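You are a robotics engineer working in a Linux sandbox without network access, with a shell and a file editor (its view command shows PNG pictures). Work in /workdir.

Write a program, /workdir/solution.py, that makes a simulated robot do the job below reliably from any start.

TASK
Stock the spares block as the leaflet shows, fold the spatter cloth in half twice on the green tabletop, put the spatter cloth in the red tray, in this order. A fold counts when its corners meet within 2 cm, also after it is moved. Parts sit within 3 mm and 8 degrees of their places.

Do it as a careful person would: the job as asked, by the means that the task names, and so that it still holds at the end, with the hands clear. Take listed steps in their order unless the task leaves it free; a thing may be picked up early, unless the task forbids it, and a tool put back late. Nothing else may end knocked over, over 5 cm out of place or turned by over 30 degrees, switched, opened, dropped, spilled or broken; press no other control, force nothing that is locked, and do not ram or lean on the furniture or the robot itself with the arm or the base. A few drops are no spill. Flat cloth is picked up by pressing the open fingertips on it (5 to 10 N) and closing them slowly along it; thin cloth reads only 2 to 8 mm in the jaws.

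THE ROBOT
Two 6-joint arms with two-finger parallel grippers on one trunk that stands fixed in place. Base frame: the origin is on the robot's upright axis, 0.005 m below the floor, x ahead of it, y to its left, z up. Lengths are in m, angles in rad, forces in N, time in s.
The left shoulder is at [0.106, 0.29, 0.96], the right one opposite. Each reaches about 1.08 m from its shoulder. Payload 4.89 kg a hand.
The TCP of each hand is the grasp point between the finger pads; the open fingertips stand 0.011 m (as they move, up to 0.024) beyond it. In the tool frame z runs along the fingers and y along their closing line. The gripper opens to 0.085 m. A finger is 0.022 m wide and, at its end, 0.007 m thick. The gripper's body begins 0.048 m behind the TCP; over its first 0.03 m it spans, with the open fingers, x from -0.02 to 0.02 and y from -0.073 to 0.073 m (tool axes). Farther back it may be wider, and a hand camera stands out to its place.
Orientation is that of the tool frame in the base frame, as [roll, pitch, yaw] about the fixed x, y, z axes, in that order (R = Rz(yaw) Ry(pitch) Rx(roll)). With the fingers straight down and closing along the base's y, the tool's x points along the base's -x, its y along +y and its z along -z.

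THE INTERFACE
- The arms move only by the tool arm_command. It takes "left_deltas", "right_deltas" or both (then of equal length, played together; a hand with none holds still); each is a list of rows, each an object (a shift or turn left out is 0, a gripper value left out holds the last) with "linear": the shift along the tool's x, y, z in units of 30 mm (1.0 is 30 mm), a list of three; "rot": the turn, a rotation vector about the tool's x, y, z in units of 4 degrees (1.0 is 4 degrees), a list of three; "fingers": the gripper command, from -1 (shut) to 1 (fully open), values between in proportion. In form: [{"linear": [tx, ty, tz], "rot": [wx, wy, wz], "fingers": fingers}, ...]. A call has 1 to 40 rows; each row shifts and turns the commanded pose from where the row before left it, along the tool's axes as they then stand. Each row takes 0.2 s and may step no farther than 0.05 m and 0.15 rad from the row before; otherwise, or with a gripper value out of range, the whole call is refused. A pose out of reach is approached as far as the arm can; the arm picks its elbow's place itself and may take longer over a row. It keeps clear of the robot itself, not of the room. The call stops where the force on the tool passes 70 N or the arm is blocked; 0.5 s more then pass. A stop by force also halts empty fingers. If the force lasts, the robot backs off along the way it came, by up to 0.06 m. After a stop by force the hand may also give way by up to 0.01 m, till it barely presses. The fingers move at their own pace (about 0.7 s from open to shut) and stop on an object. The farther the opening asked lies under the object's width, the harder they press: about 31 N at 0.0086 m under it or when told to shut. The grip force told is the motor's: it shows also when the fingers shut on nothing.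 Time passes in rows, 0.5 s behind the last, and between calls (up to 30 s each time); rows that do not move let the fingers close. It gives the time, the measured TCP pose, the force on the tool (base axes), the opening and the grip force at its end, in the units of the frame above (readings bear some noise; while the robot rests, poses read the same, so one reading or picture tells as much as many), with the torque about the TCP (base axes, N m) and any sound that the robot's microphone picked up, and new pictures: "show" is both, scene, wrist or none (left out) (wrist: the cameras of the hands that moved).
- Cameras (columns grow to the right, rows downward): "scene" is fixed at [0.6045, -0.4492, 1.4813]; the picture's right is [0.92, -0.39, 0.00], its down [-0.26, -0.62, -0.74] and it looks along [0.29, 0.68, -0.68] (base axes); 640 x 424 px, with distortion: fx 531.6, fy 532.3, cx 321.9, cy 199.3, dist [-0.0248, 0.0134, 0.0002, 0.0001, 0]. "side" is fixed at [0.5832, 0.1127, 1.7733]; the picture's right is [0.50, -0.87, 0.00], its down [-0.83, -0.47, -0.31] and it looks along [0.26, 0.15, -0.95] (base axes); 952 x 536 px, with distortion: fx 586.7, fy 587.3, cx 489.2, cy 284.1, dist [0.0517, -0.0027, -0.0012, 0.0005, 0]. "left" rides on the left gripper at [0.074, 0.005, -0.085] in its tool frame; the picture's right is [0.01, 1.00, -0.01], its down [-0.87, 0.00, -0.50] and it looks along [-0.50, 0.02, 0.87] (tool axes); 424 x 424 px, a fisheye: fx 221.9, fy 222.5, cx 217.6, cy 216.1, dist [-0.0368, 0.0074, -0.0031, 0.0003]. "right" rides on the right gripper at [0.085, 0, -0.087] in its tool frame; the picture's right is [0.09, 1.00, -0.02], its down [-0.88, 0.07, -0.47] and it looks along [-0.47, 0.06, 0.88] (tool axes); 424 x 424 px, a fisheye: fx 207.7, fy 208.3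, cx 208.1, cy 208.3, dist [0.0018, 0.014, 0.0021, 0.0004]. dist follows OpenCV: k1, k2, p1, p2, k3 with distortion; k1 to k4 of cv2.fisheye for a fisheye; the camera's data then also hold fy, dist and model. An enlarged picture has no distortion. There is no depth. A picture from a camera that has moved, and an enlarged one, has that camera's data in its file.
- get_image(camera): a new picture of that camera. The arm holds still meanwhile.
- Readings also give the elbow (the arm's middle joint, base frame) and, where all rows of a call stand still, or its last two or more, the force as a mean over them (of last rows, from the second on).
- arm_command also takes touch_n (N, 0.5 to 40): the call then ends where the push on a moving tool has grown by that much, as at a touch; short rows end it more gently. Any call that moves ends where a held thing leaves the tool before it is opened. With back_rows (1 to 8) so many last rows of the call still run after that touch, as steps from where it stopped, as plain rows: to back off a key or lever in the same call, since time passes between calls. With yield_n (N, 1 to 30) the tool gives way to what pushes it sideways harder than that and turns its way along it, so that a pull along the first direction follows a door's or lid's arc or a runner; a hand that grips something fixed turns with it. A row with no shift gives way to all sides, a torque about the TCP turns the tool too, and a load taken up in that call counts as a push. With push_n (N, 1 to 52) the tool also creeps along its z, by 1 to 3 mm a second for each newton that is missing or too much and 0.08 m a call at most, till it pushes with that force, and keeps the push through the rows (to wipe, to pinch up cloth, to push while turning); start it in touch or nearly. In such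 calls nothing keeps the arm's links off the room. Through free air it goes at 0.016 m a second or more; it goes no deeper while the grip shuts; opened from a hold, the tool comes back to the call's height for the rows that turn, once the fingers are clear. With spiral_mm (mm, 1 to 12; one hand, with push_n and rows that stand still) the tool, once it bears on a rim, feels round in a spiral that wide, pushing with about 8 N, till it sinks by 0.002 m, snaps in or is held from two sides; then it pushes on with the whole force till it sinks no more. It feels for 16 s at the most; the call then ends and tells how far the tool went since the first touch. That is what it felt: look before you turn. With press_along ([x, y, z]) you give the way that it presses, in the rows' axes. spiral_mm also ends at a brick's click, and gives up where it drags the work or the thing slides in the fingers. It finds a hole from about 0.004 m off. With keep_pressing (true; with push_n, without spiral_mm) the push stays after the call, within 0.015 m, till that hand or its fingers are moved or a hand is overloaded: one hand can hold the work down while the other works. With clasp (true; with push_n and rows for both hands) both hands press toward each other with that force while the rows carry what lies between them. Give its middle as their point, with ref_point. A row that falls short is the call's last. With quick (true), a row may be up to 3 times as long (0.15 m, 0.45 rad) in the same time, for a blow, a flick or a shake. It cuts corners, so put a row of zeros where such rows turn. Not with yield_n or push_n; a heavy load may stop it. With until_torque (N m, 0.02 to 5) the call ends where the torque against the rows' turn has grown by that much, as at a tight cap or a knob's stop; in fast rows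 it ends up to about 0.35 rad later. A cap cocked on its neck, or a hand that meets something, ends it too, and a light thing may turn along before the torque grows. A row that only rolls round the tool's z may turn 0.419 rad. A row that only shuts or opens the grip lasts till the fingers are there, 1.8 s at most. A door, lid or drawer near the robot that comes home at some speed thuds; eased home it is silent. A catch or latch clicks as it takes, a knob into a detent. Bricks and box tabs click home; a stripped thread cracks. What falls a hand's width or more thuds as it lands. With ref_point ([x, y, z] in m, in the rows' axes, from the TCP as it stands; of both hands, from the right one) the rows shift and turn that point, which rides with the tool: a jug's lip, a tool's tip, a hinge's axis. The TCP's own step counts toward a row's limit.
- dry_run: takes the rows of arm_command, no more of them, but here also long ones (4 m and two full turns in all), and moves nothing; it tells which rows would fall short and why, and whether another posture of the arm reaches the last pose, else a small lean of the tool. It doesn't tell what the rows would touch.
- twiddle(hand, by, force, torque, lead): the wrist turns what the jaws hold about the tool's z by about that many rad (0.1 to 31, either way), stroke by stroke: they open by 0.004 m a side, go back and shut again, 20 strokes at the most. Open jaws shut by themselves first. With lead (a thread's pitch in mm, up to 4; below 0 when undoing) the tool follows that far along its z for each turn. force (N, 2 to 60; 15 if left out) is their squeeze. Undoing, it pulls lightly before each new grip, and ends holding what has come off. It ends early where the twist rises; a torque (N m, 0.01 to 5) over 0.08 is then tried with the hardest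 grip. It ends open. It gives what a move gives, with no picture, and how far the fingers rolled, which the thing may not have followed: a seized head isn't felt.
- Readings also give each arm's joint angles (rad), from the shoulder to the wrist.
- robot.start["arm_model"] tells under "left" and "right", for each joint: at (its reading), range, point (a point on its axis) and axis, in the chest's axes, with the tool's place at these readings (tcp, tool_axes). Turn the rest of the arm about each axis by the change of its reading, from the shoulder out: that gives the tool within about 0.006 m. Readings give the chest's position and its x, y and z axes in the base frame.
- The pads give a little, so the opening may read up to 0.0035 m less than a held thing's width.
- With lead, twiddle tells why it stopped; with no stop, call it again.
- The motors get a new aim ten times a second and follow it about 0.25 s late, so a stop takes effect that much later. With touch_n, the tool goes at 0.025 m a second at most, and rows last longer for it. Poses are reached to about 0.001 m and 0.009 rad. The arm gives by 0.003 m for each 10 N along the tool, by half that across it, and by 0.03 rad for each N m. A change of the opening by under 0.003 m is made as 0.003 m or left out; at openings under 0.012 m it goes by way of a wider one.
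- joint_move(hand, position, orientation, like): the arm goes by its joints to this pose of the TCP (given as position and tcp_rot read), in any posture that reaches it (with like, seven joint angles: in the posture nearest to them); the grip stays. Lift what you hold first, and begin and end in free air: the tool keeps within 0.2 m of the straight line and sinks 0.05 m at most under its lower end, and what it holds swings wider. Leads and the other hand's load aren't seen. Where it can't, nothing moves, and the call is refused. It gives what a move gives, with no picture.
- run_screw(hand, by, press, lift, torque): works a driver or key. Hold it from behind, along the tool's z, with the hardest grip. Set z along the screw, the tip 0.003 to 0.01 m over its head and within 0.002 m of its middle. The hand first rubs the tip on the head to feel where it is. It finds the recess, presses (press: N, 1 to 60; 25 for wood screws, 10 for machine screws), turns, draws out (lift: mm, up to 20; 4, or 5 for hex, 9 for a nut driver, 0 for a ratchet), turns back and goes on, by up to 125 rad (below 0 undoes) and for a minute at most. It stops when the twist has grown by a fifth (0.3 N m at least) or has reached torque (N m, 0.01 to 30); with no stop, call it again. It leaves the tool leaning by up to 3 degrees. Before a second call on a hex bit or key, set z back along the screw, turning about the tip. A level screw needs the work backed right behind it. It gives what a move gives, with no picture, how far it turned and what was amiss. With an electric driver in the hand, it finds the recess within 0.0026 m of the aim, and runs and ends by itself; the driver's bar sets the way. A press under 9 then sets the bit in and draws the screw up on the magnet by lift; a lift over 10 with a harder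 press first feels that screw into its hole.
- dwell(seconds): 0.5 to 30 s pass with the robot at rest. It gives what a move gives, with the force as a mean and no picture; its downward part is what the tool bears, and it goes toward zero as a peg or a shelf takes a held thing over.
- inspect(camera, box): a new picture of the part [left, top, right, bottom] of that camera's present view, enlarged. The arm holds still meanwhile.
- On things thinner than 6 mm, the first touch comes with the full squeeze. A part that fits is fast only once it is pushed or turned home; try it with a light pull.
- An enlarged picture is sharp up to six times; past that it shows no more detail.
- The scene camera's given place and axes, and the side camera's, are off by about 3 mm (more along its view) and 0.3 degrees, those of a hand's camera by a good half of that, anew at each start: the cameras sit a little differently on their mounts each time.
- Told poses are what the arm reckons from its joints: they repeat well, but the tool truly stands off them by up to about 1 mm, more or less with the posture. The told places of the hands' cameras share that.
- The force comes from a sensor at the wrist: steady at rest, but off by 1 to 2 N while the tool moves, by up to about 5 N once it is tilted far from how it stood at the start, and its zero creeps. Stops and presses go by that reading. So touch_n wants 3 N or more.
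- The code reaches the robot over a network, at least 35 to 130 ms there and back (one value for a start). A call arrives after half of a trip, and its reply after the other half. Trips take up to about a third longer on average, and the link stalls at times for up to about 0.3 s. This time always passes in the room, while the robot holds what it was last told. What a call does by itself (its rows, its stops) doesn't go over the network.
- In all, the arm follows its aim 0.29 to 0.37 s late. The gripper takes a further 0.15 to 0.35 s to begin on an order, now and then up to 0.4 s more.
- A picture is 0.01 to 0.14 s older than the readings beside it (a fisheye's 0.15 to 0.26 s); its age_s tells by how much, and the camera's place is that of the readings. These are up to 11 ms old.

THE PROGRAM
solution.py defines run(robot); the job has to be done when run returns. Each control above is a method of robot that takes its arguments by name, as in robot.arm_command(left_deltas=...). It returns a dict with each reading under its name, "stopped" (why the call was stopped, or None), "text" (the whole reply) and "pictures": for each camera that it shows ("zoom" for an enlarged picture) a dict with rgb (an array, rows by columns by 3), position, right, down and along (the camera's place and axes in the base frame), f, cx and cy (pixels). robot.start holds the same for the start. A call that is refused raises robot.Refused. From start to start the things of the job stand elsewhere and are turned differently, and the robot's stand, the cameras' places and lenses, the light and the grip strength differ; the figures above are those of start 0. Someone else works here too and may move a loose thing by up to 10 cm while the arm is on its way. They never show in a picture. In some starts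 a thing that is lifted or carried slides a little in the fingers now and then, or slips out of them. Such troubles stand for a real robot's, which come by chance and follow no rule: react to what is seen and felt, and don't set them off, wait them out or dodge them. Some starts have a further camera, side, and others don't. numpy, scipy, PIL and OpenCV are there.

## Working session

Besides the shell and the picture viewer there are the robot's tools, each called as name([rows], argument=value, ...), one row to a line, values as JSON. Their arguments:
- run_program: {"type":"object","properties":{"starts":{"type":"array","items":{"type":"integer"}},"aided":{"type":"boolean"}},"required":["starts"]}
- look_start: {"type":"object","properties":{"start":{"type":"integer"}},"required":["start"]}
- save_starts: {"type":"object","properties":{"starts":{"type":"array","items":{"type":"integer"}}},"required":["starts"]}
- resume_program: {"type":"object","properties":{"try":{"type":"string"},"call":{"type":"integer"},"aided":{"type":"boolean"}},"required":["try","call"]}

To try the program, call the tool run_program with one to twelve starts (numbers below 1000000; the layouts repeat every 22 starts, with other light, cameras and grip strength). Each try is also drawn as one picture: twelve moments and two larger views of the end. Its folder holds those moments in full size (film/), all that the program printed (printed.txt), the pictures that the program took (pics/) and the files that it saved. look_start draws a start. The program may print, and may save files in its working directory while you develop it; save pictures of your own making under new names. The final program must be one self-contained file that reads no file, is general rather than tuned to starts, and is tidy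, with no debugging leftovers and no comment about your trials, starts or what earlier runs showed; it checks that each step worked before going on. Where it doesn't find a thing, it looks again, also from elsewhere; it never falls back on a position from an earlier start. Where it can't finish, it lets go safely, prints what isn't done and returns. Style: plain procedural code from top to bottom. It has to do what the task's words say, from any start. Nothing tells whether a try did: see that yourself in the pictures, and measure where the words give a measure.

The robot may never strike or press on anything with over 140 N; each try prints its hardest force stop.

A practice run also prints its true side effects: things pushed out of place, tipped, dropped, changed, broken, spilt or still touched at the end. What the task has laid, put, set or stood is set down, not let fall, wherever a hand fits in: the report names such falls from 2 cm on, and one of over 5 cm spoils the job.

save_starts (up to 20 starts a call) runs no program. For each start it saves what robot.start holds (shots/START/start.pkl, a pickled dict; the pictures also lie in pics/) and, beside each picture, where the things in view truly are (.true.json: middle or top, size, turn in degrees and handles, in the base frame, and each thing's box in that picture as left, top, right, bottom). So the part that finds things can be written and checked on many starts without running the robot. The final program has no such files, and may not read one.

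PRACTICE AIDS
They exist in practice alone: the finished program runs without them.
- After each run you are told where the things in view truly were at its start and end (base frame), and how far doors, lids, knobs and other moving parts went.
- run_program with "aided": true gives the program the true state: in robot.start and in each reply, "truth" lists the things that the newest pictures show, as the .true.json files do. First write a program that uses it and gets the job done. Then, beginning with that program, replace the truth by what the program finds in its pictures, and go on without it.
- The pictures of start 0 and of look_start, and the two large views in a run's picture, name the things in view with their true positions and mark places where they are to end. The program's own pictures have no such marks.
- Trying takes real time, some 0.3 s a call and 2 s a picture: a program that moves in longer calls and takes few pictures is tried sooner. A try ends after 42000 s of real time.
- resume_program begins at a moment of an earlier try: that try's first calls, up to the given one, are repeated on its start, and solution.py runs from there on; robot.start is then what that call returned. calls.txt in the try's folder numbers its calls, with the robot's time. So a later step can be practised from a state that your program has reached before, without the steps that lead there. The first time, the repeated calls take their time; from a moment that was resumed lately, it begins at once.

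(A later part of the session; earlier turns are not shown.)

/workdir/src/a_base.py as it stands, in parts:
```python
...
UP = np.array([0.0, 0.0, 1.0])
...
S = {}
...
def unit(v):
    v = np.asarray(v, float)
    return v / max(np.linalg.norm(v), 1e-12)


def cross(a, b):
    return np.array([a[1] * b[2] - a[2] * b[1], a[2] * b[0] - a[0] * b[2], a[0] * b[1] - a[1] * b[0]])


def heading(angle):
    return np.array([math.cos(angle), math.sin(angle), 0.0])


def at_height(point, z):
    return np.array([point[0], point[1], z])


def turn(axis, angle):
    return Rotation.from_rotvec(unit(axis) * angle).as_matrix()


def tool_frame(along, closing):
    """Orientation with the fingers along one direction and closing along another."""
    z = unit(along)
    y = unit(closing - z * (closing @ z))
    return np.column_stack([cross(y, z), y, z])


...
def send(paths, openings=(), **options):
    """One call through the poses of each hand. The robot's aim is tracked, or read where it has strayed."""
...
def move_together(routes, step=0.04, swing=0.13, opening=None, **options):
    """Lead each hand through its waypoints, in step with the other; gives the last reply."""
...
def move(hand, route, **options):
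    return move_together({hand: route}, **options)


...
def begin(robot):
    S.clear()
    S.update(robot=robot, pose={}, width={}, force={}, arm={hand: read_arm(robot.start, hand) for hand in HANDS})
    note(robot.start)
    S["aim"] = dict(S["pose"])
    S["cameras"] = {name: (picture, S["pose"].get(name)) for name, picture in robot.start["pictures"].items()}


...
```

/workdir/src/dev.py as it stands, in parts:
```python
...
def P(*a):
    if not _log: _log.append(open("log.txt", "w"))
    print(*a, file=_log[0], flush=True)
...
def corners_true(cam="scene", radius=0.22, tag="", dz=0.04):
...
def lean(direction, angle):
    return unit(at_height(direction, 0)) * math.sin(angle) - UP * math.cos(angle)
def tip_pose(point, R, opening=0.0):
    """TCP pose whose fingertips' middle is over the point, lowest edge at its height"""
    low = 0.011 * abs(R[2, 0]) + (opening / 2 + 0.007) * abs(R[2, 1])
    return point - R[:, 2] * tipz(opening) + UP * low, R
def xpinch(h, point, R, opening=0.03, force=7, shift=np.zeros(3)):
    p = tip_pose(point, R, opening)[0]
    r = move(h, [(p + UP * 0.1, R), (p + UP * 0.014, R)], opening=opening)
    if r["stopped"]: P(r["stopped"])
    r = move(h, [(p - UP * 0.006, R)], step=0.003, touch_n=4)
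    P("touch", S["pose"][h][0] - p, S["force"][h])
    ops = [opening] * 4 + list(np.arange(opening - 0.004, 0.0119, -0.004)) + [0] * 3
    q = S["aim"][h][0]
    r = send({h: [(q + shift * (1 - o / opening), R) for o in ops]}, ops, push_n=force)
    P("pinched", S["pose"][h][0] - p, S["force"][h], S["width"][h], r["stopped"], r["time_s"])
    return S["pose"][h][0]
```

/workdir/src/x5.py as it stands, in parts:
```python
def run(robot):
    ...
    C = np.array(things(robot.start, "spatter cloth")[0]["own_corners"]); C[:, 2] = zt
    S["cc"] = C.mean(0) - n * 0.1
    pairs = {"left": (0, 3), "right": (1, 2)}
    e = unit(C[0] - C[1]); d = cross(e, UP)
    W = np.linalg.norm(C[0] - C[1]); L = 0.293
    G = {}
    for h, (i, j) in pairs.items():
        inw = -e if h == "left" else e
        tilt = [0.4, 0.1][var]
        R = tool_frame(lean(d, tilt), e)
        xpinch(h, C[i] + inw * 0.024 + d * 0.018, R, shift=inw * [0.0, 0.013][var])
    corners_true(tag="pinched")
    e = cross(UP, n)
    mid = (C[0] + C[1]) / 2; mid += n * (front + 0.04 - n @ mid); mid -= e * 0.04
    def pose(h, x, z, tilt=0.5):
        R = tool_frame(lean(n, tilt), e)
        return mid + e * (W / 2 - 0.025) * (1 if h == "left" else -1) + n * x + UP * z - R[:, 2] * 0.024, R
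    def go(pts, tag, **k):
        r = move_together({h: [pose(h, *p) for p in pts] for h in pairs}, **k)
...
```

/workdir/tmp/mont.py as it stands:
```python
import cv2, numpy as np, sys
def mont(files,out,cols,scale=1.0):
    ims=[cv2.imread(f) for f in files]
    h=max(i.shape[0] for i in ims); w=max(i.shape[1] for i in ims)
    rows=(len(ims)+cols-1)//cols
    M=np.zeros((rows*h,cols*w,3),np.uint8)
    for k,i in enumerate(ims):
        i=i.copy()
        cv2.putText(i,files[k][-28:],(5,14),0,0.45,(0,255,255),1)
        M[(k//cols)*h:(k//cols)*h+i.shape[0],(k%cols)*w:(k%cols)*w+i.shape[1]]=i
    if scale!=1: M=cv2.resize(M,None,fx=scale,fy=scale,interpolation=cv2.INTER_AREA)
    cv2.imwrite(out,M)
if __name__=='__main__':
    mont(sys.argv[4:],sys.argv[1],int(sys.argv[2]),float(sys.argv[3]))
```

run_program(starts=[0,22,44], aided=true)

```text
start 0: the program ran to its end; ended at 234 s after 126 calls; force stops 0; side effects: none; picture: runs/011_start0/film.png
truly, at the start (base frame, m): spares block middle [0.782, 0.428, 0.768], turned -89.0 degrees; gas nozzle middle [0.697, 0.427, 0.77], turned 29.0 degrees; contact tip middle [0.712, 0.316, 0.751], turned 72.0 degrees; gas nozzle middle [0.663, 0.437, 0.77], turned 27.0 degrees; contact tip middle [0.703, 0.269, 0.751], turned 111.0 degrees; gas nozzle middle [0.666, 0.379, 0.77], turned 136.0 degrees; contact tip middle [0.897, 0.223, 0.751], turned 66.0 degrees; gas nozzle middle [0.701, 0.361, 0.77], turned 2.0 degrees; contact tip middle [0.778, 0.238, 0.751], turned 54.0 degrees; spatter cloth middle [0.795, 0.078, 0.746], its own corners [[0.662, 0.23, 0.746], [0.636, -0.047, 0.747], [0.929, -0.058, 0.746], [0.948, 0.186, 0.746]], 96% lying open; green tabletop top [0.943, -0.328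, 0.745], turned -93.0 degrees; red tray top [0.978, 0.371, 0.749], turned -94.0 degrees; black paint tin middle [0.504, 0.686, 0.805], turned 22.0 degrees; blue work t-shirt middle [0.759, -0.35, 0.767], its own corners (two of the hem, then the upper outer ends) [[0.843, -0.156, 0.746], [0.759, -0.292, 0.746], [0.872, -0.389, 0.757], [0.841, -0.227, 0.761]], the middle of its top edge [0.765, -0.512, 0.786], 23% lying open; jig star knob middle [0.448, 0.794, 0.756], turned 154.0 degrees; flanged bronze bush middle [0.562, 0.801, 0.757], turned 23.0 degrees
truly, at the end (base frame, m): spares block middle [0.782, 0.428, 0.768], turned -89.0 degrees; gas nozzle middle [0.697, 0.427, 0.77], turned 29.0 degrees; contact tip middle [0.712, 0.316, 0.751], turned 72.0 degrees; gas nozzle middle [0.663, 0.437, 0.77], turned 27.0 degrees; contact tip middle [0.703, 0.269, 0.751], turned 111.0 degrees; gas nozzle middle [0.666, 0.379, 0.77], turned 136.0 degrees; contact tip middle [0.897, 0.223, 0.751], turned 66.0 degrees; gas nozzle middle [0.701, 0.361, 0.77], turned 2.0 degrees; contact tip middle [0.778, 0.238, 0.751], turned 54.0 degrees; spatter cloth middle [0.714, 0.078, 0.741], its own corners [[0.61, 0.216, 0.707], [0.591, -0.032, 0.695], [0.831, -0.069, 0.746], [0.862, 0.194, 0.746]], 84% lying open; green tabletop top [0.943, -0.328, 0.745], turned -93.0 degrees; red tray top [0.978, 0.371, 0.749], turned -94.0 degrees; blue work t-shirt middle [0.759, -0.35, 0.767], its own corners (two of the hem, then the upper outer ends) [[0.843, -0.156, 0.746], [0.759, -0.292, 0.746], [0.872, -0.389, 0.757], [0.841, -0.227, 0.761]], the middle of its top edge [0.765, -0.512, 0.786], 23% lying open; red tray middle [0.978, 0.371, 0.763], turned -94.0 degrees

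start 22: the program ran to its end; ended at 245 s after 126 calls; force stops 0; side effects: none; picture: runs/011_start22/film.png
truly, at the start (base frame, m): spares block middle [0.782, 0.428, 0.768], turned -89.0 degrees; gas nozzle middle [0.697, 0.427, 0.77], turned 29.0 degrees; contact tip middle [0.712, 0.316, 0.751], turned 72.0 degrees; gas nozzle middle [0.663, 0.437, 0.77], turned 27.0 degrees; contact tip middle [0.703, 0.269, 0.751], turned 111.0 degrees; gas nozzle middle [0.666, 0.379, 0.77], turned 136.0 degrees; contact tip middle [0.897, 0.223, 0.751], turned 66.0 degrees; gas nozzle middle [0.701, 0.361, 0.77], turned 2.0 degrees; contact tip middle [0.778, 0.238, 0.751], turned 54.0 degrees; spatter cloth middle [0.795, 0.078, 0.746], its own corners [[0.662, 0.23, 0.746], [0.636, -0.047, 0.747], [0.929, -0.058, 0.746], [0.948, 0.186, 0.746]], 96% lying open; green tabletop top [0.943, -0.328, 0.745], turned -93.0 degrees; red tray top [0.978, 0.371, 0.749], turned -94.0 degrees; black paint tin middle [0.504, 0.686, 0.805], turned 22.0 degrees
truly, at the end (base frame, m): spares block middle [0.782, 0.428, 0.768], turned -89.0 degrees; gas nozzle middle [0.697, 0.427, 0.77], turned 29.0 degrees; contact tip middle [0.712, 0.316, 0.751], turned 72.0 degrees; gas nozzle middle [0.663, 0.437, 0.77], turned 27.0 degrees; contact tip middle [0.703, 0.269, 0.751], turned 111.0 degrees; gas nozzle middle [0.666, 0.379, 0.77], turned 136.0 degrees; contact tip middle [0.897, 0.223, 0.751], turned 66.0 degrees; gas nozzle middle [0.701, 0.361, 0.77], turned 2.0 degrees; contact tip middle [0.778, 0.238, 0.751], turned 54.0 degrees; spatter cloth middle [0.72, 0.092, 0.743], its own corners [[0.601, 0.243, 0.743], [0.612, 0.006, 0.689],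 [0.812, -0.073, 0.746], [0.881, 0.192, 0.746]], 85% lying open; green tabletop top [0.943, -0.328, 0.745], turned -93.0 degrees; red tray top [0.978, 0.371, 0.749], turned -94.0 degrees; red tray middle [0.978, 0.371, 0.763], turned -94.0 degrees; blue work t-shirt middle [0.759, -0.35, 0.767], its own corners (two of the hem, then the upper outer ends) [[0.843, -0.156, 0.746], [0.759, -0.292, 0.746], [0.872, -0.389, 0.757], [0.841, -0.227, 0.761]], the middle of its top edge [0.765, -0.512, 0.786], 23% lying open

start 44: the program ran to its end; ended at 236 s after 126 calls; force stops 0; side effects: none; picture: runs/011_start44/film.png
truly, at the start (base frame, m): spares block middle [0.783, 0.428, 0.768], turned -89.0 degrees; gas nozzle middle [0.697, 0.427, 0.77], turned 29.0 degrees; contact tip middle [0.712, 0.316, 0.751], turned 72.0 degrees; gas nozzle middle [0.663, 0.437, 0.77], turned 27.0 degrees; contact tip middle [0.703, 0.269, 0.751], turned 111.0 degrees; gas nozzle middle [0.666, 0.379, 0.77], turned 136.0 degrees; contact tip middle [0.897, 0.223, 0.751], turned 66.0 degrees; gas nozzle middle [0.701, 0.361, 0.77], turned 2.0 degrees; contact tip middle [0.778, 0.238, 0.751], turned 54.0 degrees; spatter cloth middle [0.795, 0.078, 0.746], its own corners [[0.662, 0.23, 0.746], [0.636, -0.047, 0.747], [0.929, -0.059, 0.746], [0.948, 0.185, 0.746]], 96% lying open; green tabletop top [0.943, -0.329, 0.745], turned -93.0 degrees; red tray top [0.978, 0.371, 0.749], turned -94.0 degrees; black paint tin middle [0.504, 0.686, 0.805], turned 22.0 degrees; water bottle middle [0.869, 0.695, 0.881], turned -29.0 degrees
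truly, at the end (base frame, m): spares block middle [0.783, 0.428, 0.768], turned -89.0 degrees; gas nozzle middle [0.697, 0.427, 0.77], turned 29.0 degrees; contact tip middle [0.712, 0.316, 0.751], turned 72.0 degrees; gas nozzle middle [0.663, 0.437, 0.77], turned 27.0 degrees; contact tip middle [0.703, 0.269, 0.751], turned 111.0 degrees; gas nozzle middle [0.666, 0.379, 0.77], turned 136.0 degrees; contact tip middle [0.897, 0.223, 0.751], turned 66.0 degrees; gas nozzle middle [0.701, 0.361, 0.77], turned 2.0 degrees; contact tip middle [0.778, 0.238, 0.751], turned 54.0 degrees; spatter cloth middle [0.661, 0.072, 0.721], its own corners [[0.598, 0.187, 0.639], [0.597, -0.06, 0.653], [0.782, -0.053, 0.746], [0.769, 0.212, 0.746]], 61% lying open; green tabletop top [0.943, -0.329, 0.745], turned -93.0 degrees; red tray top [0.978, 0.371, 0.749], turned -94.0 degrees; blue work t-shirt middle [0.759, -0.35, 0.767], its own corners (two of the hem, then the upper outer ends) [[0.843, -0.156, 0.746], [0.759, -0.292, 0.746], [0.872, -0.389, 0.757], [0.841, -0.228, 0.761]], the middle of its top edge [0.765, -0.512, 0.786], 23% lying open; red tray middle [0.978, 0.371, 0.763], turned -94.0 degrees
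```

```bash
cd /workdir; for k in 3 2 1; do d=$(./last $k); echo $d; cat $d/log.txt | cut -c1-230; done; python3 tmp/mont.py tmp/m.png 7 0.55 $(for k in 3 2 1; do ls $(./last $k)/pics/*zoom.png | sed -n '1~2p'; done)
```

```text
/workdir/runs/011_start0
left 0.03 7 0.3 dz 0.7 w 0.0085 0.0019 corner [23.  1.  7.]  
right 0.03 7 0.3 dz 1.7 w 0.0007 0.0004 corner [ 18. -28.   3.]  
left 0.04 7 0.3 dz 2.7 w 0.0033 0.0033 corner [19.  1. -2.]  
right 0.04 7 0.3 dz 2.8 w 0.0041 0.003 corner [ 23. -11.  11.]  
left 0.05 7 0.3 dz 4.1 w 0.0118 0.0111 corner [26.  3. 12.]  
right 0.05 7 0.3 dz 4.3 w 0.0022 0.0022 corner [ 13. -12.   4.]  
left 0.04 7 0.0 dz 3.3 w 0.0022 0.0022 corner [24.  7. 15.]  
right 0.04 7 0.0 dz 3.6 w 0.0041 0.0022 corner [ 25. -10.  15.]  
left 0.04 7 0.55 dz 0.8 w 0.0059 0.0022 corner [25.  3.  4.]  
right 0.04 7 0.55 dz -3.6 w 0.0033 0.003 corner [ 21. -17.   8.]  
left 0.04 4 0.3 dz -0.0 w 0.003 0.003 corner [21.  2. 13.]  
right 0.04 4 0.3 dz -1.7 w 0.0022 0.0022 corner [ 32. -14.  12.]  
left 0.04 12 0.3 dz 0.4 w 0.0022 0.0022 corner [29.  5. 14.]  
right 0.04 12 0.3 dz 0.3 w 0.0037 0.003 corner [58. -8.  6.]  
/workdir/runs/011_start22
left 0.03 7 0.3 dz 1.9 w 0.0021 0.0016 corner [36. -4. -4.]  
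right 0.03 7 0.3 dz 1.3 w 0.0 0.0 corner [55. 10. 23.]  
left 0.04 7 0.3 dz 3.0 w 0.0028 0.0028 corner [ 30. -10. -21.]  
right 0.04 7 0.3 dz 2.1 w 0.0023 0.0023 corner [ 36.   5. -17.]  
left 0.05 7 0.3 dz 4.3 w 0.0023 0.0023 corner [ 43.   0. -17.]  
right 0.05 7 0.3 dz 3.2 w 0.0023 0.0023 corner [ 25.  12. -32.]  
left 0.04 7 0.0 dz 3.1 w 0.0032 0.0032 corner [ 25. -12. -23.]  
right 0.04 7 0.0 dz 2.9 w 0.0028 0.0028 corner [ 25.   7. -25.]  
left 0.04 7 0.55 dz 2.7 w 0.0032 0.0032 corner [ 23.  -2. -30.]  
right 0.04 7 0.55 dz 2.0 w 0.0032 0.0028 corner [ 19.   5. -29.]  
left 0.04 4 0.3 dz 3.0 w 0.0032 0.0032 corner [ 23. -11. -26.]  
right 0.04 4 0.3 dz 1.2 w 0.0016 0.0 corner [58. 10. 67.]  
left 0.04 12 0.3 dz 2.6 w 0.0028 0.0028 corner [ 27.  -9. -36.]  
right 0.04 12 0.3 dz 1.1 w 0.0021 0.0021 corner [ 64. -15.  13.]  
/workdir/runs/011_start44
left 0.03 7 0.3 dz 1.4 w 0.0 0.0 corner [36. 15. 20.]  stopped in row 3 (
right 0.03 7 0.3 dz 0.2 w 0.0015 0.0015 corner [10. -1. -2.]  
left 0.04 7 0.3 dz 1.8 w 0.0044 0.0032 corner [ -3.   0. -12.]  
right 0.04 7 0.3 dz 1.1 w 0.0036 0.0032 corner [  6.  -1. -21.]  
left 0.05 7 0.3 dz 3.8 w 0.0048 0.0044 corner [  5.   1. -16.]  
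right 0.05 7 0.3 dz 2.6 w 0.0027 0.0027 corner [  3.  -1. -20.]  
left 0.04 7 0.0 dz 3.7 w 0.0053 0.0027 corner [  2.   0. -12.]  
right 0.04 7 0.0 dz 2.6 w 0.0032 0.0032 corner [12. -6.  9.]  
left 0.04 7 0.55 dz -1.8 w 0.0032 0.0032 corner [  1.   0. -11.]  
right 0.04 7 0.55 dz -5.6 w 0.0 0.0 corner [ 63. -33.  50.]  
left 0.04 4 0.3 dz -0.8 w 0.0027 0.0027 corner [34.  9. -2.]  
right 0.04 4 0.3 dz 1.4 w 0.0 0.0 corner [ 61. -30.  92.]  
left 0.04 12 0.3 dz -0.2 w 0.0009 0.0009 corner [62. 23. 79.]  stopped in row 3 (
right 0.04 12 0.3 dz 0.5 w 0.0032 0.0027 corner [ 65. -29.  21.]  
```

View /workdir/tmp/m.png

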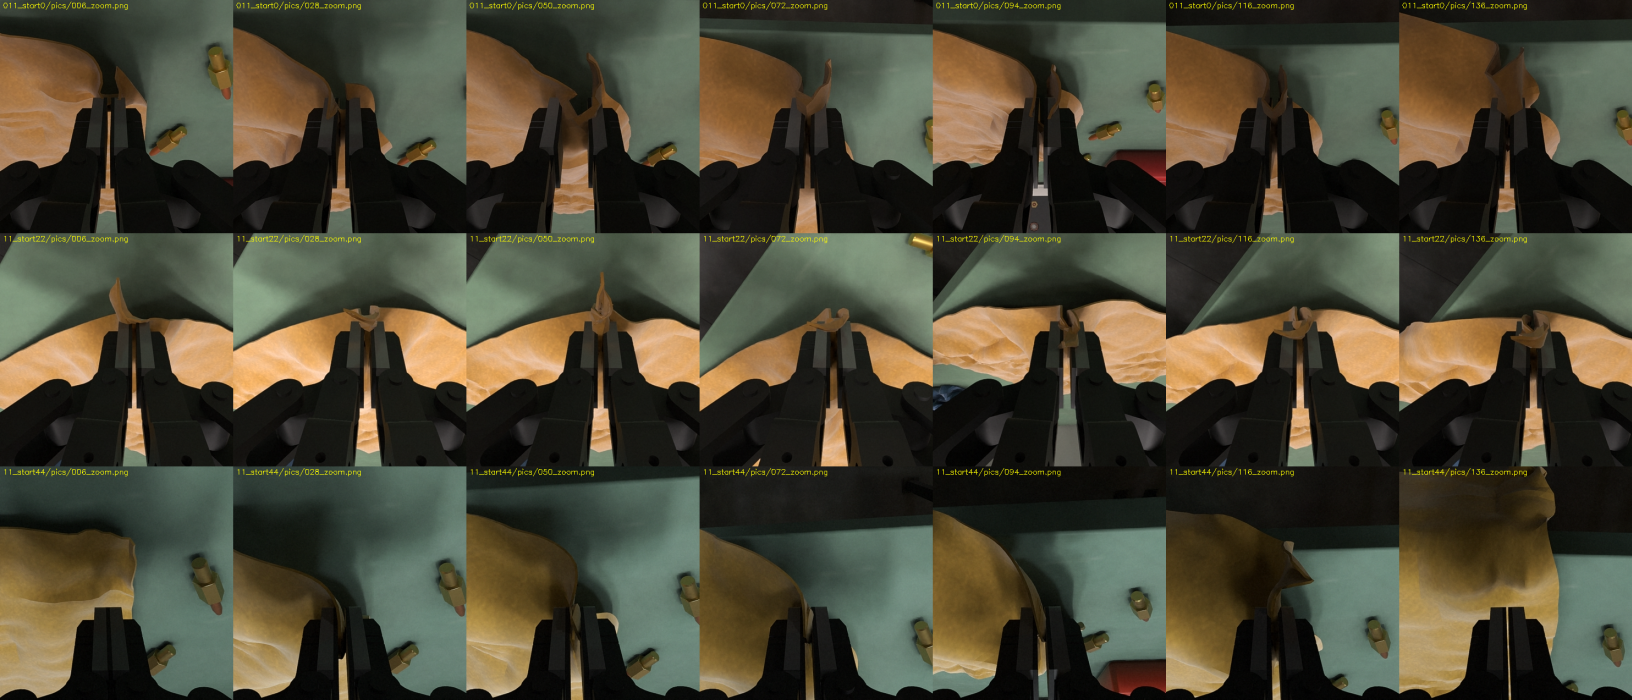

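```bash
cd /workdir
python3 - <<'E'
s=open('src/dev.py').read()
i=s.index('def xpinch(')
s=s[:i]+'''def xpinch(h, point, R, opening=0.044, force=7, shift=np.zeros(3)):
    p = tip_pose(point, R, opening)[0]
    r = move(h, [(p + UP * 0.1, R), (p + UP * 0.016, R)], opening=opening)
    if r["stopped"]: P(r["stopped"])
    r = move(h, [(p - UP * 0.006, R)], step=0.003, touch_n=4)
    t = (S["pose"][h][0] - p)[2]
    ops = [opening] * 3 + list(np.arange(opening - 0.004, 0.0119, -0.004)) + [0] * 5
    q = S["aim"][h][0]
    r = send({h: [(q + shift * (1 - o / opening), R) for o in [opening] + ops[:-1]]}, ops, push_n=force, press_along=(R.T @ -UP).tolist())
    P("pinched", round(t, 4), S["pose"][h][0] - p, S["force"][h], S["width"][h], r["stopped"], r["time_s"])
    return S["pose"][h][0]
'''
open('src/dev.py','w').write(s)
s=open('src/x5.py').read()
s=s.replace("xpinch(h, C[i] + inw * 0.024 + d * 0.018, R, shift=inw * [0.0, 0.013][var])","xpinch(h, C[i] + inw * [0.03, 0.02][var] + d * 0.018, R, shift=inw * 0.022)")
s=s.replace("tilt = [0.4, 0.1][var]","tilt = 0.4")
s=s.replace("(W / 2 - 0.025)","(W / 2 - [0.05, 0.04][var])")
open('src/x5.py','w').write(s)
E
cat src/a_base.py src/dev.py src/x5.py > solution.py; head -8 runs/010_start16/calls.txt
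```

```text
1 3.5 s arm_command
2 5.6 s arm_command
3 23.7 s arm_command
4 26.4 s arm_command
5 28.4 s arm_command
6 32.3 s arm_command
7 32.4 s inspect
8 38.3 s arm_command
```

run_program(starts=[16,38], aided=true)

```text
start 16: the program ran to its end; ended at 41 s after 21 calls; force stops 0; side effects: none; picture: runs/012_start16/film.png
truly, at the start (base frame, m): spares block middle [0.74, 0.445, 0.756], turned -80.0 degrees; gas nozzle middle [0.694, 0.599, 0.759], turned 132.0 degrees; contact tip middle [0.632, 0.348, 0.739], turned 108.0 degrees; gas nozzle middle [0.637, 0.388, 0.759], turned 160.0 degrees; contact tip middle [0.678, 0.291, 0.739], turned 105.0 degrees; gas nozzle middle [0.612, 0.255, 0.759], turned -161.0 degrees; contact tip middle [0.818, 0.295, 0.739], turned 73.0 degrees; gas nozzle middle [0.644, 0.514, 0.759], turned -138.0 degrees; contact tip middle [0.746, 0.287, 0.739], turned 85.0 degrees; spatter cloth middle [0.855, 0.124, 0.735], its own corners [[0.706, 0.261, 0.734], [0.711, -0.018, 0.735], [1.004, 0.003, 0.734], [0.996, 0.247, 0.734]], 97% lying open; green tabletop top [0.922, -0.259, 0.733], turned -91.0 degrees; red tray top [0.927, 0.425, 0.737], turned -87.0 degrees; spacer sleeve middle [0.461, 0.858, 0.75], turned 49.0 degrees; flanged bronze bush middle [0.568, 0.892, 0.747], turned 41.0 degrees; flanged bronze bush middle [0.485, 0.906, 0.747], turned -49.0 degrees
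truly, at the end (base frame, m): spares block middle [0.74, 0.445, 0.756], turned -80.0 degrees; gas nozzle middle [0.694, 0.599, 0.759], turned 132.0 degrees; contact tip middle [0.632, 0.348, 0.739], turned 108.0 degrees; gas nozzle middle [0.637, 0.388, 0.759], turned 160.0 degrees; contact tip middle [0.678, 0.291, 0.739], turned 105.0 degrees; gas nozzle middle [0.612, 0.255, 0.759], turned -161.0 degrees; contact tip middle [0.818, 0.295, 0.739], turned 73.0 degrees; gas nozzle middle [0.644, 0.514, 0.759], turned -138.0 degrees; contact tip middle [0.746, 0.287, 0.739], turned 85.0 degrees; spatter cloth middle [0.747, 0.09, 0.741], its own corners [[0.708, 0.2, 0.735], [0.708, -0.017, 0.737], [0.709, -0.042, 0.739], [0.715, 0.223, 0.735]], 34% lying open; green tabletop top [0.922, -0.259, 0.733], turned -91.0 degrees; red tray top [0.927, 0.425, 0.737], turned -87.0 degrees; blue work t-shirt middle [0.739, -0.287, 0.755], its own corners (two of the hem, then the upper outer ends) [[0.815, -0.09, 0.735], [0.737, -0.229, 0.735], [0.854, -0.322, 0.745], [0.816, -0.162, 0.748]], the middle of its top edge [0.752, -0.449, 0.773], 23% lying open; red tray middle [0.927, 0.425, 0.75], turned -87.0 degrees

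start 38: the program ran to its end; ended at 40 s after 21 calls; force stops 0; side effects: none; picture: runs/012_start38/film.png
truly, at the start (base frame, m): spares block middle [0.74, 0.445, 0.756], turned -80.0 degrees; gas nozzle middle [0.694, 0.599, 0.759], turned 132.0 degrees; contact tip middle [0.632, 0.348, 0.739], turned 108.0 degrees; gas nozzle middle [0.637, 0.388, 0.759], turned 160.0 degrees; contact tip middle [0.678, 0.291, 0.739], turned 105.0 degrees; gas nozzle middle [0.612, 0.255, 0.759], turned -161.0 degrees; contact tip middle [0.818, 0.295, 0.739], turned 73.0 degrees; gas nozzle middle [0.644, 0.514, 0.759], turned -138.0 degrees; contact tip middle [0.746, 0.287, 0.739], turned 85.0 degrees; spatter cloth middle [0.855, 0.124, 0.735], its own corners [[0.706, 0.261, 0.734], [0.711, -0.018, 0.735], [1.004, 0.003, 0.734], [0.996, 0.247, 0.734]], 97% lying open; green tabletop top [0.922, -0.259, 0.733], turned -91.0 degrees; red tray top [0.927, 0.425, 0.737], turned -87.0 degrees; blue work t-shirt middle [0.739, -0.287, 0.756], its own corners (two of the hem, then the upper outer ends) [[0.815, -0.09, 0.735], [0.737, -0.229, 0.735], [0.854, -0.322, 0.746], [0.816, -0.161, 0.749]], the middle of its top edge [0.752, -0.449, 0.774], 23% lying open; spacer sleeve middle [0.461, 0.858, 0.75], turned 49.0 degrees
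truly, at the end (base frame, m): spares block middle [0.74, 0.445, 0.756], turned -80.0 degrees; gas nozzle middle [0.694, 0.599, 0.759], turned 132.0 degrees; contact tip middle [0.632, 0.348, 0.739], turned 108.0 degrees; gas nozzle middle [0.637, 0.388, 0.759], turned 160.0 degrees; contact tip middle [0.678, 0.291, 0.739], turned 105.0 degrees; gas nozzle middle [0.612, 0.255, 0.759], turned -161.0 degrees; contact tip middle [0.818, 0.295, 0.739], turned 73.0 degrees; gas nozzle middle [0.644, 0.514, 0.759], turned -138.0 degrees; contact tip middle [0.746, 0.287, 0.739], turned 85.0 degrees; spatter cloth middle [0.741, 0.078, 0.739], its own corners [[0.718, 0.194, 0.741], [0.706, -0.023, 0.739], [0.706, -0.053, 0.738], [0.708, 0.211, 0.735]], 33% lying open; green tabletop top [0.922, -0.259, 0.733], turned -91.0 degrees; red tray top [0.927, 0.425, 0.737], turned -87.0 degrees; blue work t-shirt middle [0.739, -0.287, 0.756], its own corners (two of the hem, then the upper outer ends) [[0.815, -0.09, 0.735], [0.737, -0.229, 0.735], [0.854, -0.322, 0.746], [0.816, -0.161, 0.75]], the middle of its top edge [0.752, -0.449, 0.774], 23% lying open; red tray middle [0.927, 0.425, 0.75], turned -87.0 degrees
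```

```bash
cd /workdir; for k in 2 1; do d=$(./last $k); echo $d; cat $d/log.txt | cut -c1-230; done; python3 tmp/mont.py tmp/m.png 4 0.65 $(ls $(./last 2)/pics/*zoom.png | sed 7d) $(ls $(./last 2)/pics/*left.png | tail -3|head -1) $(ls $(./last 1)/pics/*zoom.png | sed -n '2p;4p;8p') $(ls $(./last 1)/pics/*left.png | tail -2|head -1)
```

```text
/workdir/runs/012_start16
pinched 0.0021 [ 0.0009 -0.0212  0.0033] [0.3 0.9 7.5] 0.0029 None 9.8
pinched 0.0012 [-0.0005  0.0216  0.0032] [ 0.5 -1.2  7.4] 0.0035 None 18.9
pinched [[.7, .216, .734], [.708, .032, .737], [.992, -.005, .734], [.983, .261, .734]] 0.754 0.88 | outline [[.708, .032], [.992, -.005], [.983, .261], [.7, .216]]
None {'left': 0.0029, 'right': 0.0029} {'left': array([ 1.5, -1. ,  0.7]), 'right': array([ 1.6,  0.5, -0.2])}
hang [[.598, .175, 1.034], [.601, -.006, 1.041], [.614, -.03, .803], [.614, .214, .812]] 1.06 0.2 | outline [[.614, -.03], [.635, -.03], [.625, .215], [.614, .214]]
None {'left': 0.0029, 'right': 0.0029} {'left': array([ 0.2, -0.4,  1.5]), 'right': array([1. , 0.9, 0.5])}
touch [[.679, .173, .94], [.682, -.009, .949], [.709, -.042, .734], [.682, .197, .734]] 0.966 0.23 | outline [[.709, -.042], [.74, -.044], [.718, .215], [.682, .197]]
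None {'left': 0.0029, 'right': 0.0029} {'left': array([ 1.4, -0.8,  1. ]), 'right': array([1.2, 1. , 0.4])}
half [[.749, .172, .865], [.751, -.01, .874], [.709, -.042, .739], [.714, .223, .735]] 0.891 0.4 | outline [[.709, -.042], [.797, -.051], [.806, .224], [.714, .223]]
None {'left': 0.0029, 'right': 0.0029} {'left': array([ 0.9, -1.3,  0.9]), 'right': array([1.9, 0.4, 0.6])}
back [[.645, .174, .806], [.646, -.007, .816], [.709, -.042, .739], [.714, .223, .735]] 0.834 0.48 | outline [[.646, -.007], [.797, -.051], [.795, .223], [.645, .174]]
None {'left': 0.0029, 'right': 0.0029} {'left': array([ 1.1, -0.8,  1.8]), 'right': array([0.9, 0.3, 0.1])}
down [[.706, .183, .735], [.708, .0, .743], [.709, -.042, .739], [.714, .223, .735]] 0.763 0.34 | outline [[.709, -.042], [.799, -.051], [.8, .225], [.714, .223]]
open [[.707, .188, .735], [.708, -.012, .738], [.709, -.042, .739], [.715, .223, .735]] 0.769 0.33 | outline [[.709, -.042], [.798, -.051], [.798, .225], [.715, .223]]
end [[.708, .2, .735], [.708, -.017, .737], [.709, -.042, .739], [.715, .223, .735]] 0.767 0.34 | outline [[.709, -.042], [.798, -.051], [.798, .225], [.715, .223]]
gaps [0.007 0.023 0.   ] [ 0.001 -0.025  0.002]
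/workdir/runs/012_start38
pinched 0.0018 [ 0.001  -0.0218  0.003 ] [0.2 1.  5.6] 0.0028 None 9.6
pinched 0.0018 [0.0002 0.0214 0.0036] [ 1.3 -2.7  7.2] 0.0025 None 18.3
pinched [[.708, .22, .734], [.711, .023, .735], [.996, -.004, .734], [.986, .255, .734]] 0.749 0.91 | outline [[.71, .024], [.996, -.004], [.986, .255], [.708, .22]]
None {'left': 0.0028, 'right': 0.0025} {'left': array([ 0.5, -1.4,  0.6]), 'right': array([ 0.3, -0.7, -1.8])}
hang [[.605, .183, 1.04], [.602, -.016, 1.035], [.621, -.043, .795], [.634, .215, .804]] 1.057 0.15 | outline [[.621, -.043], [.643, -.037], [.639, .212], [.634, .215]]
None {'left': 0.0028, 'right': 0.0025} {'left': array([ 0.1, -1.1,  1. ]), 'right': array([-0.2, -0.5, -1.5])}
touch [[.687, .182, .945], [.683, -.018, .945], [.706, -.054, .736], [.713, .215, .734]] 0.962 0.21 | outline [[.706, -.054], [.742, -.054], [.746, .21], [.713, .215]]
None {'left': 0.0028, 'right': 0.0025} {'left': array([ 0.3, -0.9,  1.4]), 'right': array([ 0.1,  0.2, -1.5])}
half [[.757, .181, .871], [.752, -.019, .871], [.706, -.054, .739], [.713, .215, .735]] 0.888 0.39 | outline [[.706, -.054], [.818, -.049], [.814, .212], [.713, .215]]
None {'left': 0.0028, 'right': 0.0025} {'left': array([ 0.3, -0.7,  1.3]), 'right': array([ 0.1, -0.7, -1.5])}
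back [[.652, .183, .812], [.647, -.018, .813], [.706, -.054, .739], [.713, .215, .735]] 0.829 0.48 | outline [[.647, -.017], [.787, -.058], [.801, .214], [.652, .183]]
None {'left': 0.0028, 'right': 0.0025} {'left': array([ 0.7, -1.2,  1.5]), 'right': array([ 0.5, -0.7, -1.7])}
down [[.713, .181, .739], [.707, -.019, .74], [.705, -.054, .737], [.711, .215, .735]] 0.764 0.33 | outline [[.705, -.054], [.787, -.058], [.8, .214], [.711, .215]]
open [[.714, .189, .739], [.706, -.022, .736], [.706, -.053, .735], [.707, .209, .735]] 0.763 0.33 | outline [[.706, -.053], [.787, -.058], [.793, .213], [.707, .209]]
end [[.718, .194, .741], [.706, -.023, .739], [.706, -.053, .738], [.708, .211, .735]] 0.763 0.33 | outline [[.706, -.053], [.787, -.058], [.795, .214], [.708, .211]]
gaps [-0.01   0.017 -0.006] [ 0.    -0.03  -0.001]
```

View /workdir/tmp/m.png

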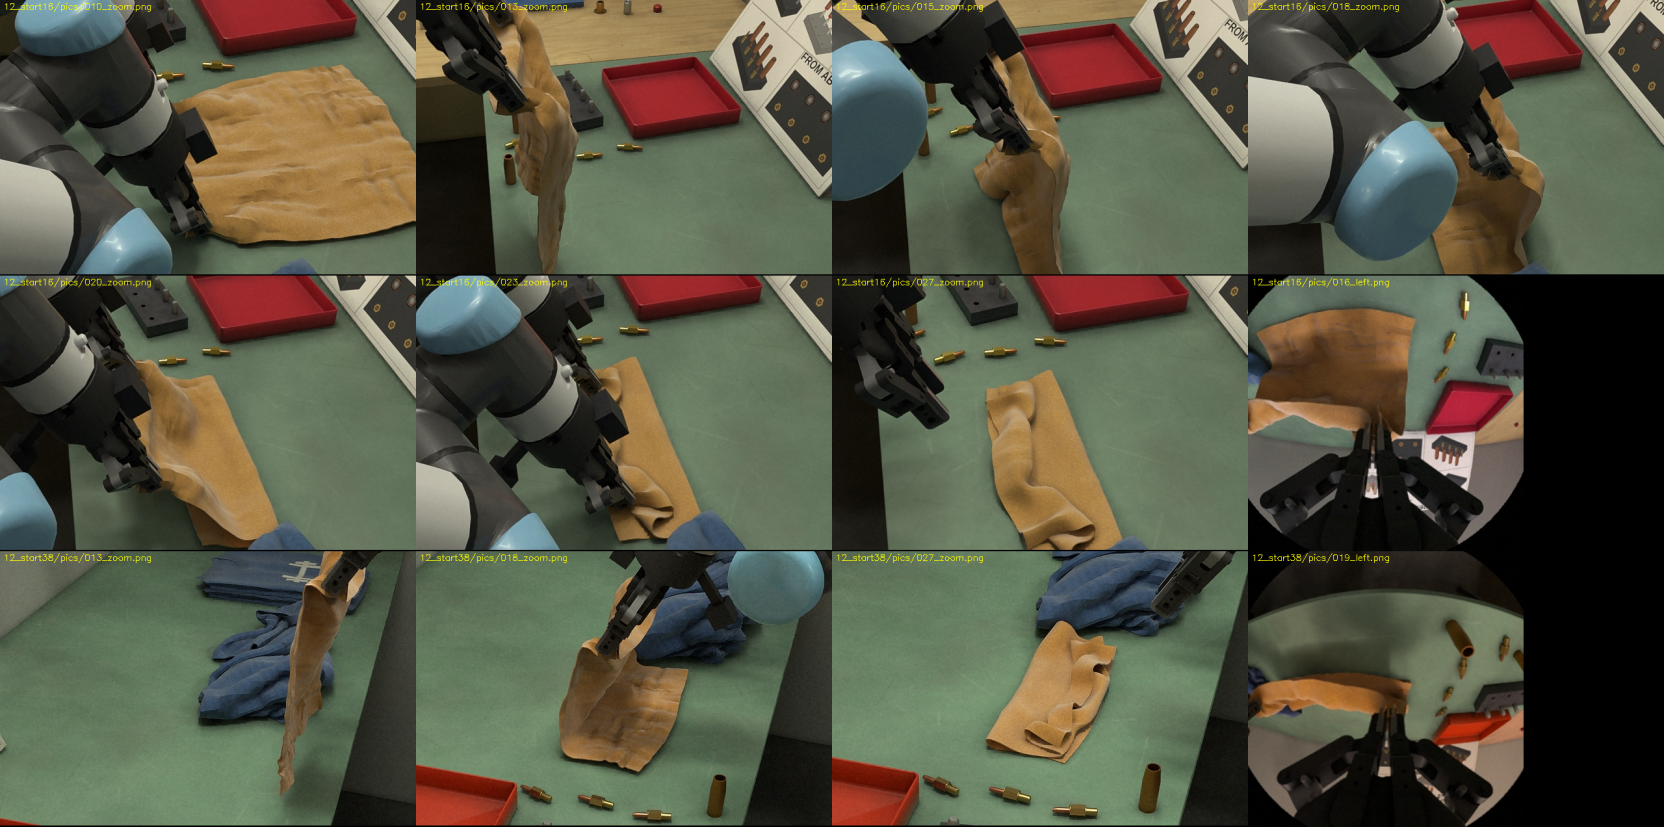

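```bash
cd /workdir
cat > src/x7.py <<'E'

def run(robot):
    begin(robot)
    zt = 0.733
    n = heading(math.radians(-1)); front = n @ [0.922, -0.259, 0] - 0.345
    S["cc"] = np.array([0.72, 0.1, zt])
    pairs = {"left": (0, 3), "right": (1, 2)}
    W = 0.279
    e = cross(UP, n)
    mid = np.array([0.7, 0.11, zt]); mid += n * (front + 0.06 - n @ mid)
    def pose(h, x, z, tilt=0.4, out=0.0):
        R = tool_frame(lean(n, tilt), e)
        return mid + e * (W / 2 - 0.048 + out) * (1 if h == "left" else -1) + n * x + UP * z - R[:, 2] * 0.024, R
    def go(pts, tag, **k):
        r = move_together({h: [pose(h, *p) for p in pts] for h in pairs}, **k)
        P(r["stopped"], S["width"], S["force"])
        return corners_true(tag=tag, dz=pts[-1][1] / 2, radius=0.2)
    go([(-0.05, 0.27), (-0.04, 0.24), (0.0, 0.21), (0.04, 0.18)], "touch", step=0.012)
    C1 = go([(0.13, 0.11)], "half", step=0.012)
    mid = at_height((C1[2] + C1[3]) / 2, zt); e = unit(at_height(C1[3] - C1[2], 0)); n = cross(e, UP)
    C1 = go([(0.09, 0.10), (0.05, 0.07), (0.025, 0.035), (0.018, 0.012)], "down", step=0.012, show="wrist")
    ops = [0] * 4 + list(np.arange(0.012, 0.061, 0.004))
    r = send({h: [(S["aim"][h][0] + e * o / 2 * (1 if h == "left" else -1), S["aim"][h][1]) for o in [0] + ops[:-1]] for h in pairs}, ops, push_n=3, press_along=(S["aim"]["left"][1].T @ -UP).tolist(), show="wrist")
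    P(r["stopped"], S["force"], [S["pose"][h][0] - pose(h, 0.018, 0)[0] for h in pairs])
    corners_true(tag="open")
    move_together({h: [(S["aim"][h][0] + UP * 0.04, S["aim"][h][1]), (S["aim"][h][0] + UP * 0.15 + n * 0.05, S["aim"][h][1])] for h in pairs}, step=0.02, show="wrist")
    move_together({h: [(S["aim"][h][0] - n * 0.2 + UP * 0.1, S["aim"][h][1])] for h in pairs})
    C2 = corners_true(tag="end")
    P("gaps", C2[3] - C2[0], C2[2] - C2[1])
E
cat src/a_base.py src/dev.py src/x7.py > solution.py; sed -n 6,10p runs/012_start16/calls.txt
```

```text
6 18.9 s arm_command
7 19.0 s inspect
8 24.7 s arm_command
9 24.8 s inspect
10 27.9 s arm_command
```

resume_program(try="012_start16", call=8, aided=true)

```text
start 16: the program ran to its end; ended at 46 s after 12 calls; force stops 0; side effects: none; picture: runs/013_start16/film.png
truly, at the start (base frame, m): spares block middle [0.74, 0.445, 0.756], turned -80.0 degrees; gas nozzle middle [0.694, 0.599, 0.759], turned 132.0 degrees; contact tip middle [0.632, 0.348, 0.739], turned 108.0 degrees; gas nozzle middle [0.637, 0.388, 0.759], turned 160.0 degrees; contact tip middle [0.678, 0.291, 0.739], turned 105.0 degrees; gas nozzle middle [0.612, 0.255, 0.759], turned -161.0 degrees; contact tip middle [0.818, 0.295, 0.739], turned 73.0 degrees; gas nozzle middle [0.644, 0.514, 0.759], turned -138.0 degrees; contact tip middle [0.746, 0.287, 0.739], turned 85.0 degrees; spatter cloth middle [0.855, 0.124, 0.735], its own corners [[0.706, 0.261, 0.734], [0.711, -0.018, 0.735], [1.004, 0.003, 0.734], [0.996, 0.247, 0.734]], 97% lying open; green tabletop top [0.922, -0.259, 0.733], turned -91.0 degrees; red tray top [0.927, 0.425, 0.737], turned -87.0 degrees; spacer sleeve middle [0.461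, 0.858, 0.75], turned 49.0 degrees; flanged bronze bush middle [0.568, 0.892, 0.747], turned 41.0 degrees; flanged bronze bush middle [0.485, 0.906, 0.747], turned -49.0 degrees
truly, at the end (base frame, m): spares block middle [0.74, 0.445, 0.756], turned -80.0 degrees; gas nozzle middle [0.694, 0.599, 0.759], turned 132.0 degrees; contact tip middle [0.632, 0.348, 0.739], turned 108.0 degrees; gas nozzle middle [0.637, 0.388, 0.759], turned 160.0 degrees; contact tip middle [0.678, 0.291, 0.739], turned 105.0 degrees; gas nozzle middle [0.612, 0.255, 0.759], turned -161.0 degrees; contact tip middle [0.818, 0.295, 0.739], turned 73.0 degrees; gas nozzle middle [0.644, 0.514, 0.759], turned -138.0 degrees; contact tip middle [0.746, 0.287, 0.739], turned 85.0 degrees; spatter cloth middle [0.693, 0.117, 0.736], its own corners [[0.629, 0.242, 0.738], [0.619, 0.004, 0.741], [0.626, -0.017, 0.739], [0.634, 0.252, 0.735]], 50% lying open; green tabletop top [0.922, -0.259, 0.733], turned -91.0 degrees; red tray top [0.927, 0.425, 0.737], turned -87.0 degrees
```

```bash
cd /workdir; d=$(./last); echo $d; cat $d/log.txt | cut -c1-230;  python3 tmp/mont.py tmp/m.png 4 0.6 $(ls $d/pics/*zoom.png | sed -n '2p;3p;5p') $(ls $d/pics/*left.png | tail -3) $(ls $d/pics/*right.png | tail -2)
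```

```text
/workdir/runs/013_start16
None {'left': 0.0029, 'right': 0.0029} {'left': array([ 0.6, -0.9,  1.4]), 'right': array([0.3, 0.7, 0.9])}
touch [[.658, .205, .904], [.661, .019, .913], [.625, -.014, .739], [.635, .251, .735]] 0.93 0.33 | outline [[.625, -.014], [.697, -.019], [.703, .25], [.635, .251]]
None {'left': 0.0029, 'right': 0.0029} {'left': array([ 0.6, -0.8,  0.5]), 'right': array([0.7, 0.7, 0.1])}
half [[.75, .202, .834], [.751, .018, .842], [.625, -.014, .739], [.635, .251, .735]] 0.859 0.59 | outline [[.625, -.014], [.784, -.014], [.784, .236], [.635, .251]]
None {'left': 0.0029, 'right': 0.0029} {'left': array([ 1.1, -0.7,  1.3]), 'right': array([1.4, 0.3, 0.4])}
down [[.626, .213, .736], [.623, .027, .745], [.625, -.014, .739], [.634, .252, .735]] 0.762 0.49 | outline [[.625, -.014], [.751, -.024], [.77, .248], [.634, .252]]
None {'left': array([ 1. , -0.6,  1.1]), 'right': array([1.1, 1. , 1.3])} [array([0.0018, 0.028 , 0.0069]), array([-0.0019, -0.0266,  0.0019])]
open [[.629, .242, .738], [.619, .003, .741], [.626, -.017, .739], [.634, .252, .735]] 0.754 0.5 | outline [[.626, -.017], [.759, -.023], [.771, .249], [.634, .252]]
end [[.629, .242, .738], [.619, .004, .741], [.626, -.017, .739], [.634, .252, .735]] 0.754 0.5 | outline [[.626, -.017], [.759, -.023], [.771, .249], [.634, .252]]
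gaps [ 0.005  0.01  -0.003] [ 0.007 -0.021 -0.002]
```

View /workdir/tmp/m.png

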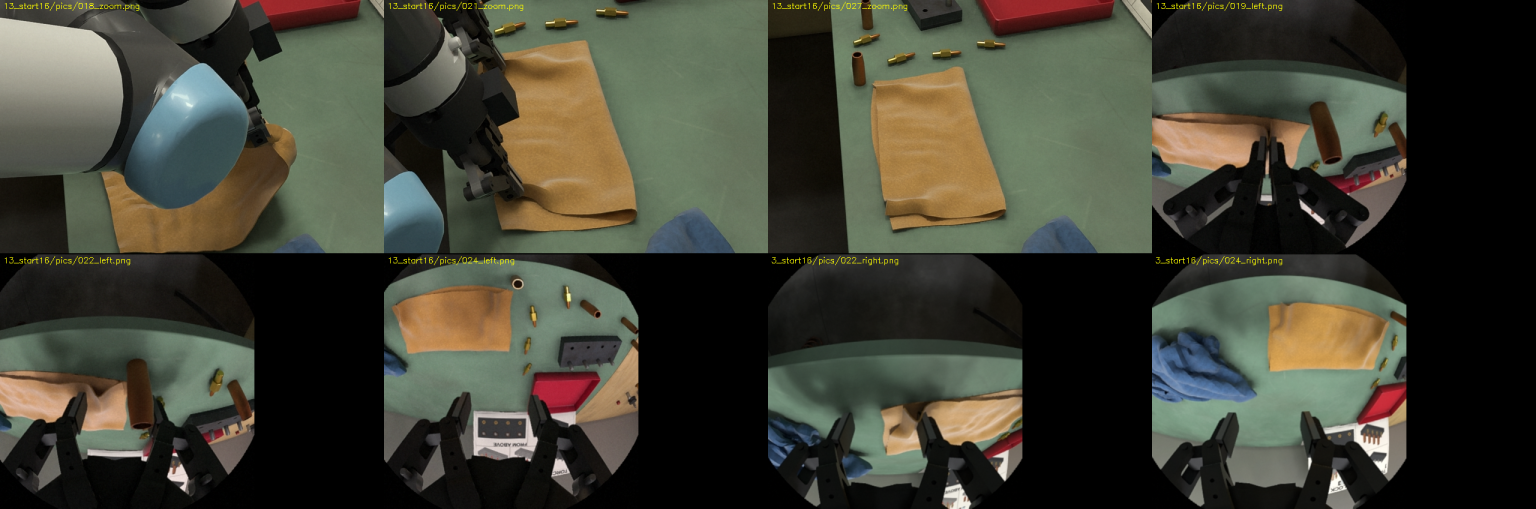

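```bash
cd /workdir && tail -3 runs/013_start16/calls.txt
cat > src/x8.py <<'E'
VAR = 1
def run(robot):
    begin(robot)
    zt = 0.733
    n = heading(math.radians(-1)); front = n @ [0.922, -0.259, 0] - 0.345
    S["cc"] = np.array([0.72, 0.1, zt])
    D = tool_frame(-UP, np.array([0, 1.0, 0]))
    move("right", [(np.array([0.45, -0.3, 1.0]), D)])
    corners_true(tag="start")
    O = S["outline"]; O[:, 2] = zt
    O = O[np.argsort(O[:, 1])]
    a, b = O[:2].mean(0), O[2:].mean(0)
    d = unit(a - b); e = cross(UP, d)     # d: from the held edge into the body
    h = "left"
    if VAR == 0:
        R = tool_frame(lean(d, 0.3), e)
        xpinch(h, b + d * 0.022, R)
    else:
        R = tool_frame(lean(n, 0.0), -d)
        xpinch(h, b + d * 0.034, R, shift=d * 0.022)
    corners_true(tag="pinched")
    p = S["aim"][h][0]
    move(h, [(p + d * 0.08 + UP * 0.12, R), (p + d * 0.14 + UP * 0.29, R)], step=0.02)
    corners_true(tag="up", dz=0.13)
    R = turn(UP, math.atan2(n[1], n[0]) - math.atan2(d[1], d[0])) @ R
    mid = np.array([0.7, 0.11, zt]); mid += n * (front + 0.06 - n @ mid)
    def go(pts, tag, **k):
        r = move(h, [(mid + n * x + UP * z - R[:, 2] * 0.024, R) for x, z in pts], **k)
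        P(r["stopped"], S["width"][h], S["force"][h])
        return corners_true(tag=tag, dz=pts[-1][1] / 2, radius=0.2)
    go([(-0.05, 0.29)], "hang", step=0.02)
    go([(-0.05, 0.27), (-0.04, 0.24), (0.0, 0.21), (0.04, 0.18)], "touch", step=0.012)
    C1 = go([(0.13, 0.11)], "half", step=0.012, show="wrist")
    O = S["outline"]; O = O[np.argsort(O[:, 0])][:2]
    mid = at_height(O.mean(0), zt)
    C1 = go([(0.09, 0.10), (0.05, 0.07), (0.025, 0.035), (0.022, 0.016)] if VAR == 0 else [(0.10, 0.09), (0.07, 0.06), (0.055, 0.035), (0.05, 0.014)], "down", step=0.012, show="wrist")
    ops = [0] * 6 + list(np.arange(0.012, 0.061, 0.004))
    r = send({h: [(S["aim"][h][0] - n * o / 2 * VAR, R) for o in [0] + ops[:-1]]}, ops, push_n=4, press_along=(R.T @ -UP).tolist(), show="wrist")
    P(r["stopped"], S["force"][h], S["pose"][h][0])
    move(h, [(S["aim"][h][0] + UP * 0.04, R), (S["aim"][h][0] + UP * 0.15 + n * 0.05, R)], step=0.02, show="wrist")
    C2 = corners_true(tag="end", radius=0.15, dz=0)
E
cat src/a_base.py src/dev.py src/x8.py > solution.py
```

```text
18 43.5 s arm_command
19 46.4 s arm_command
20 46.4 s inspect
```

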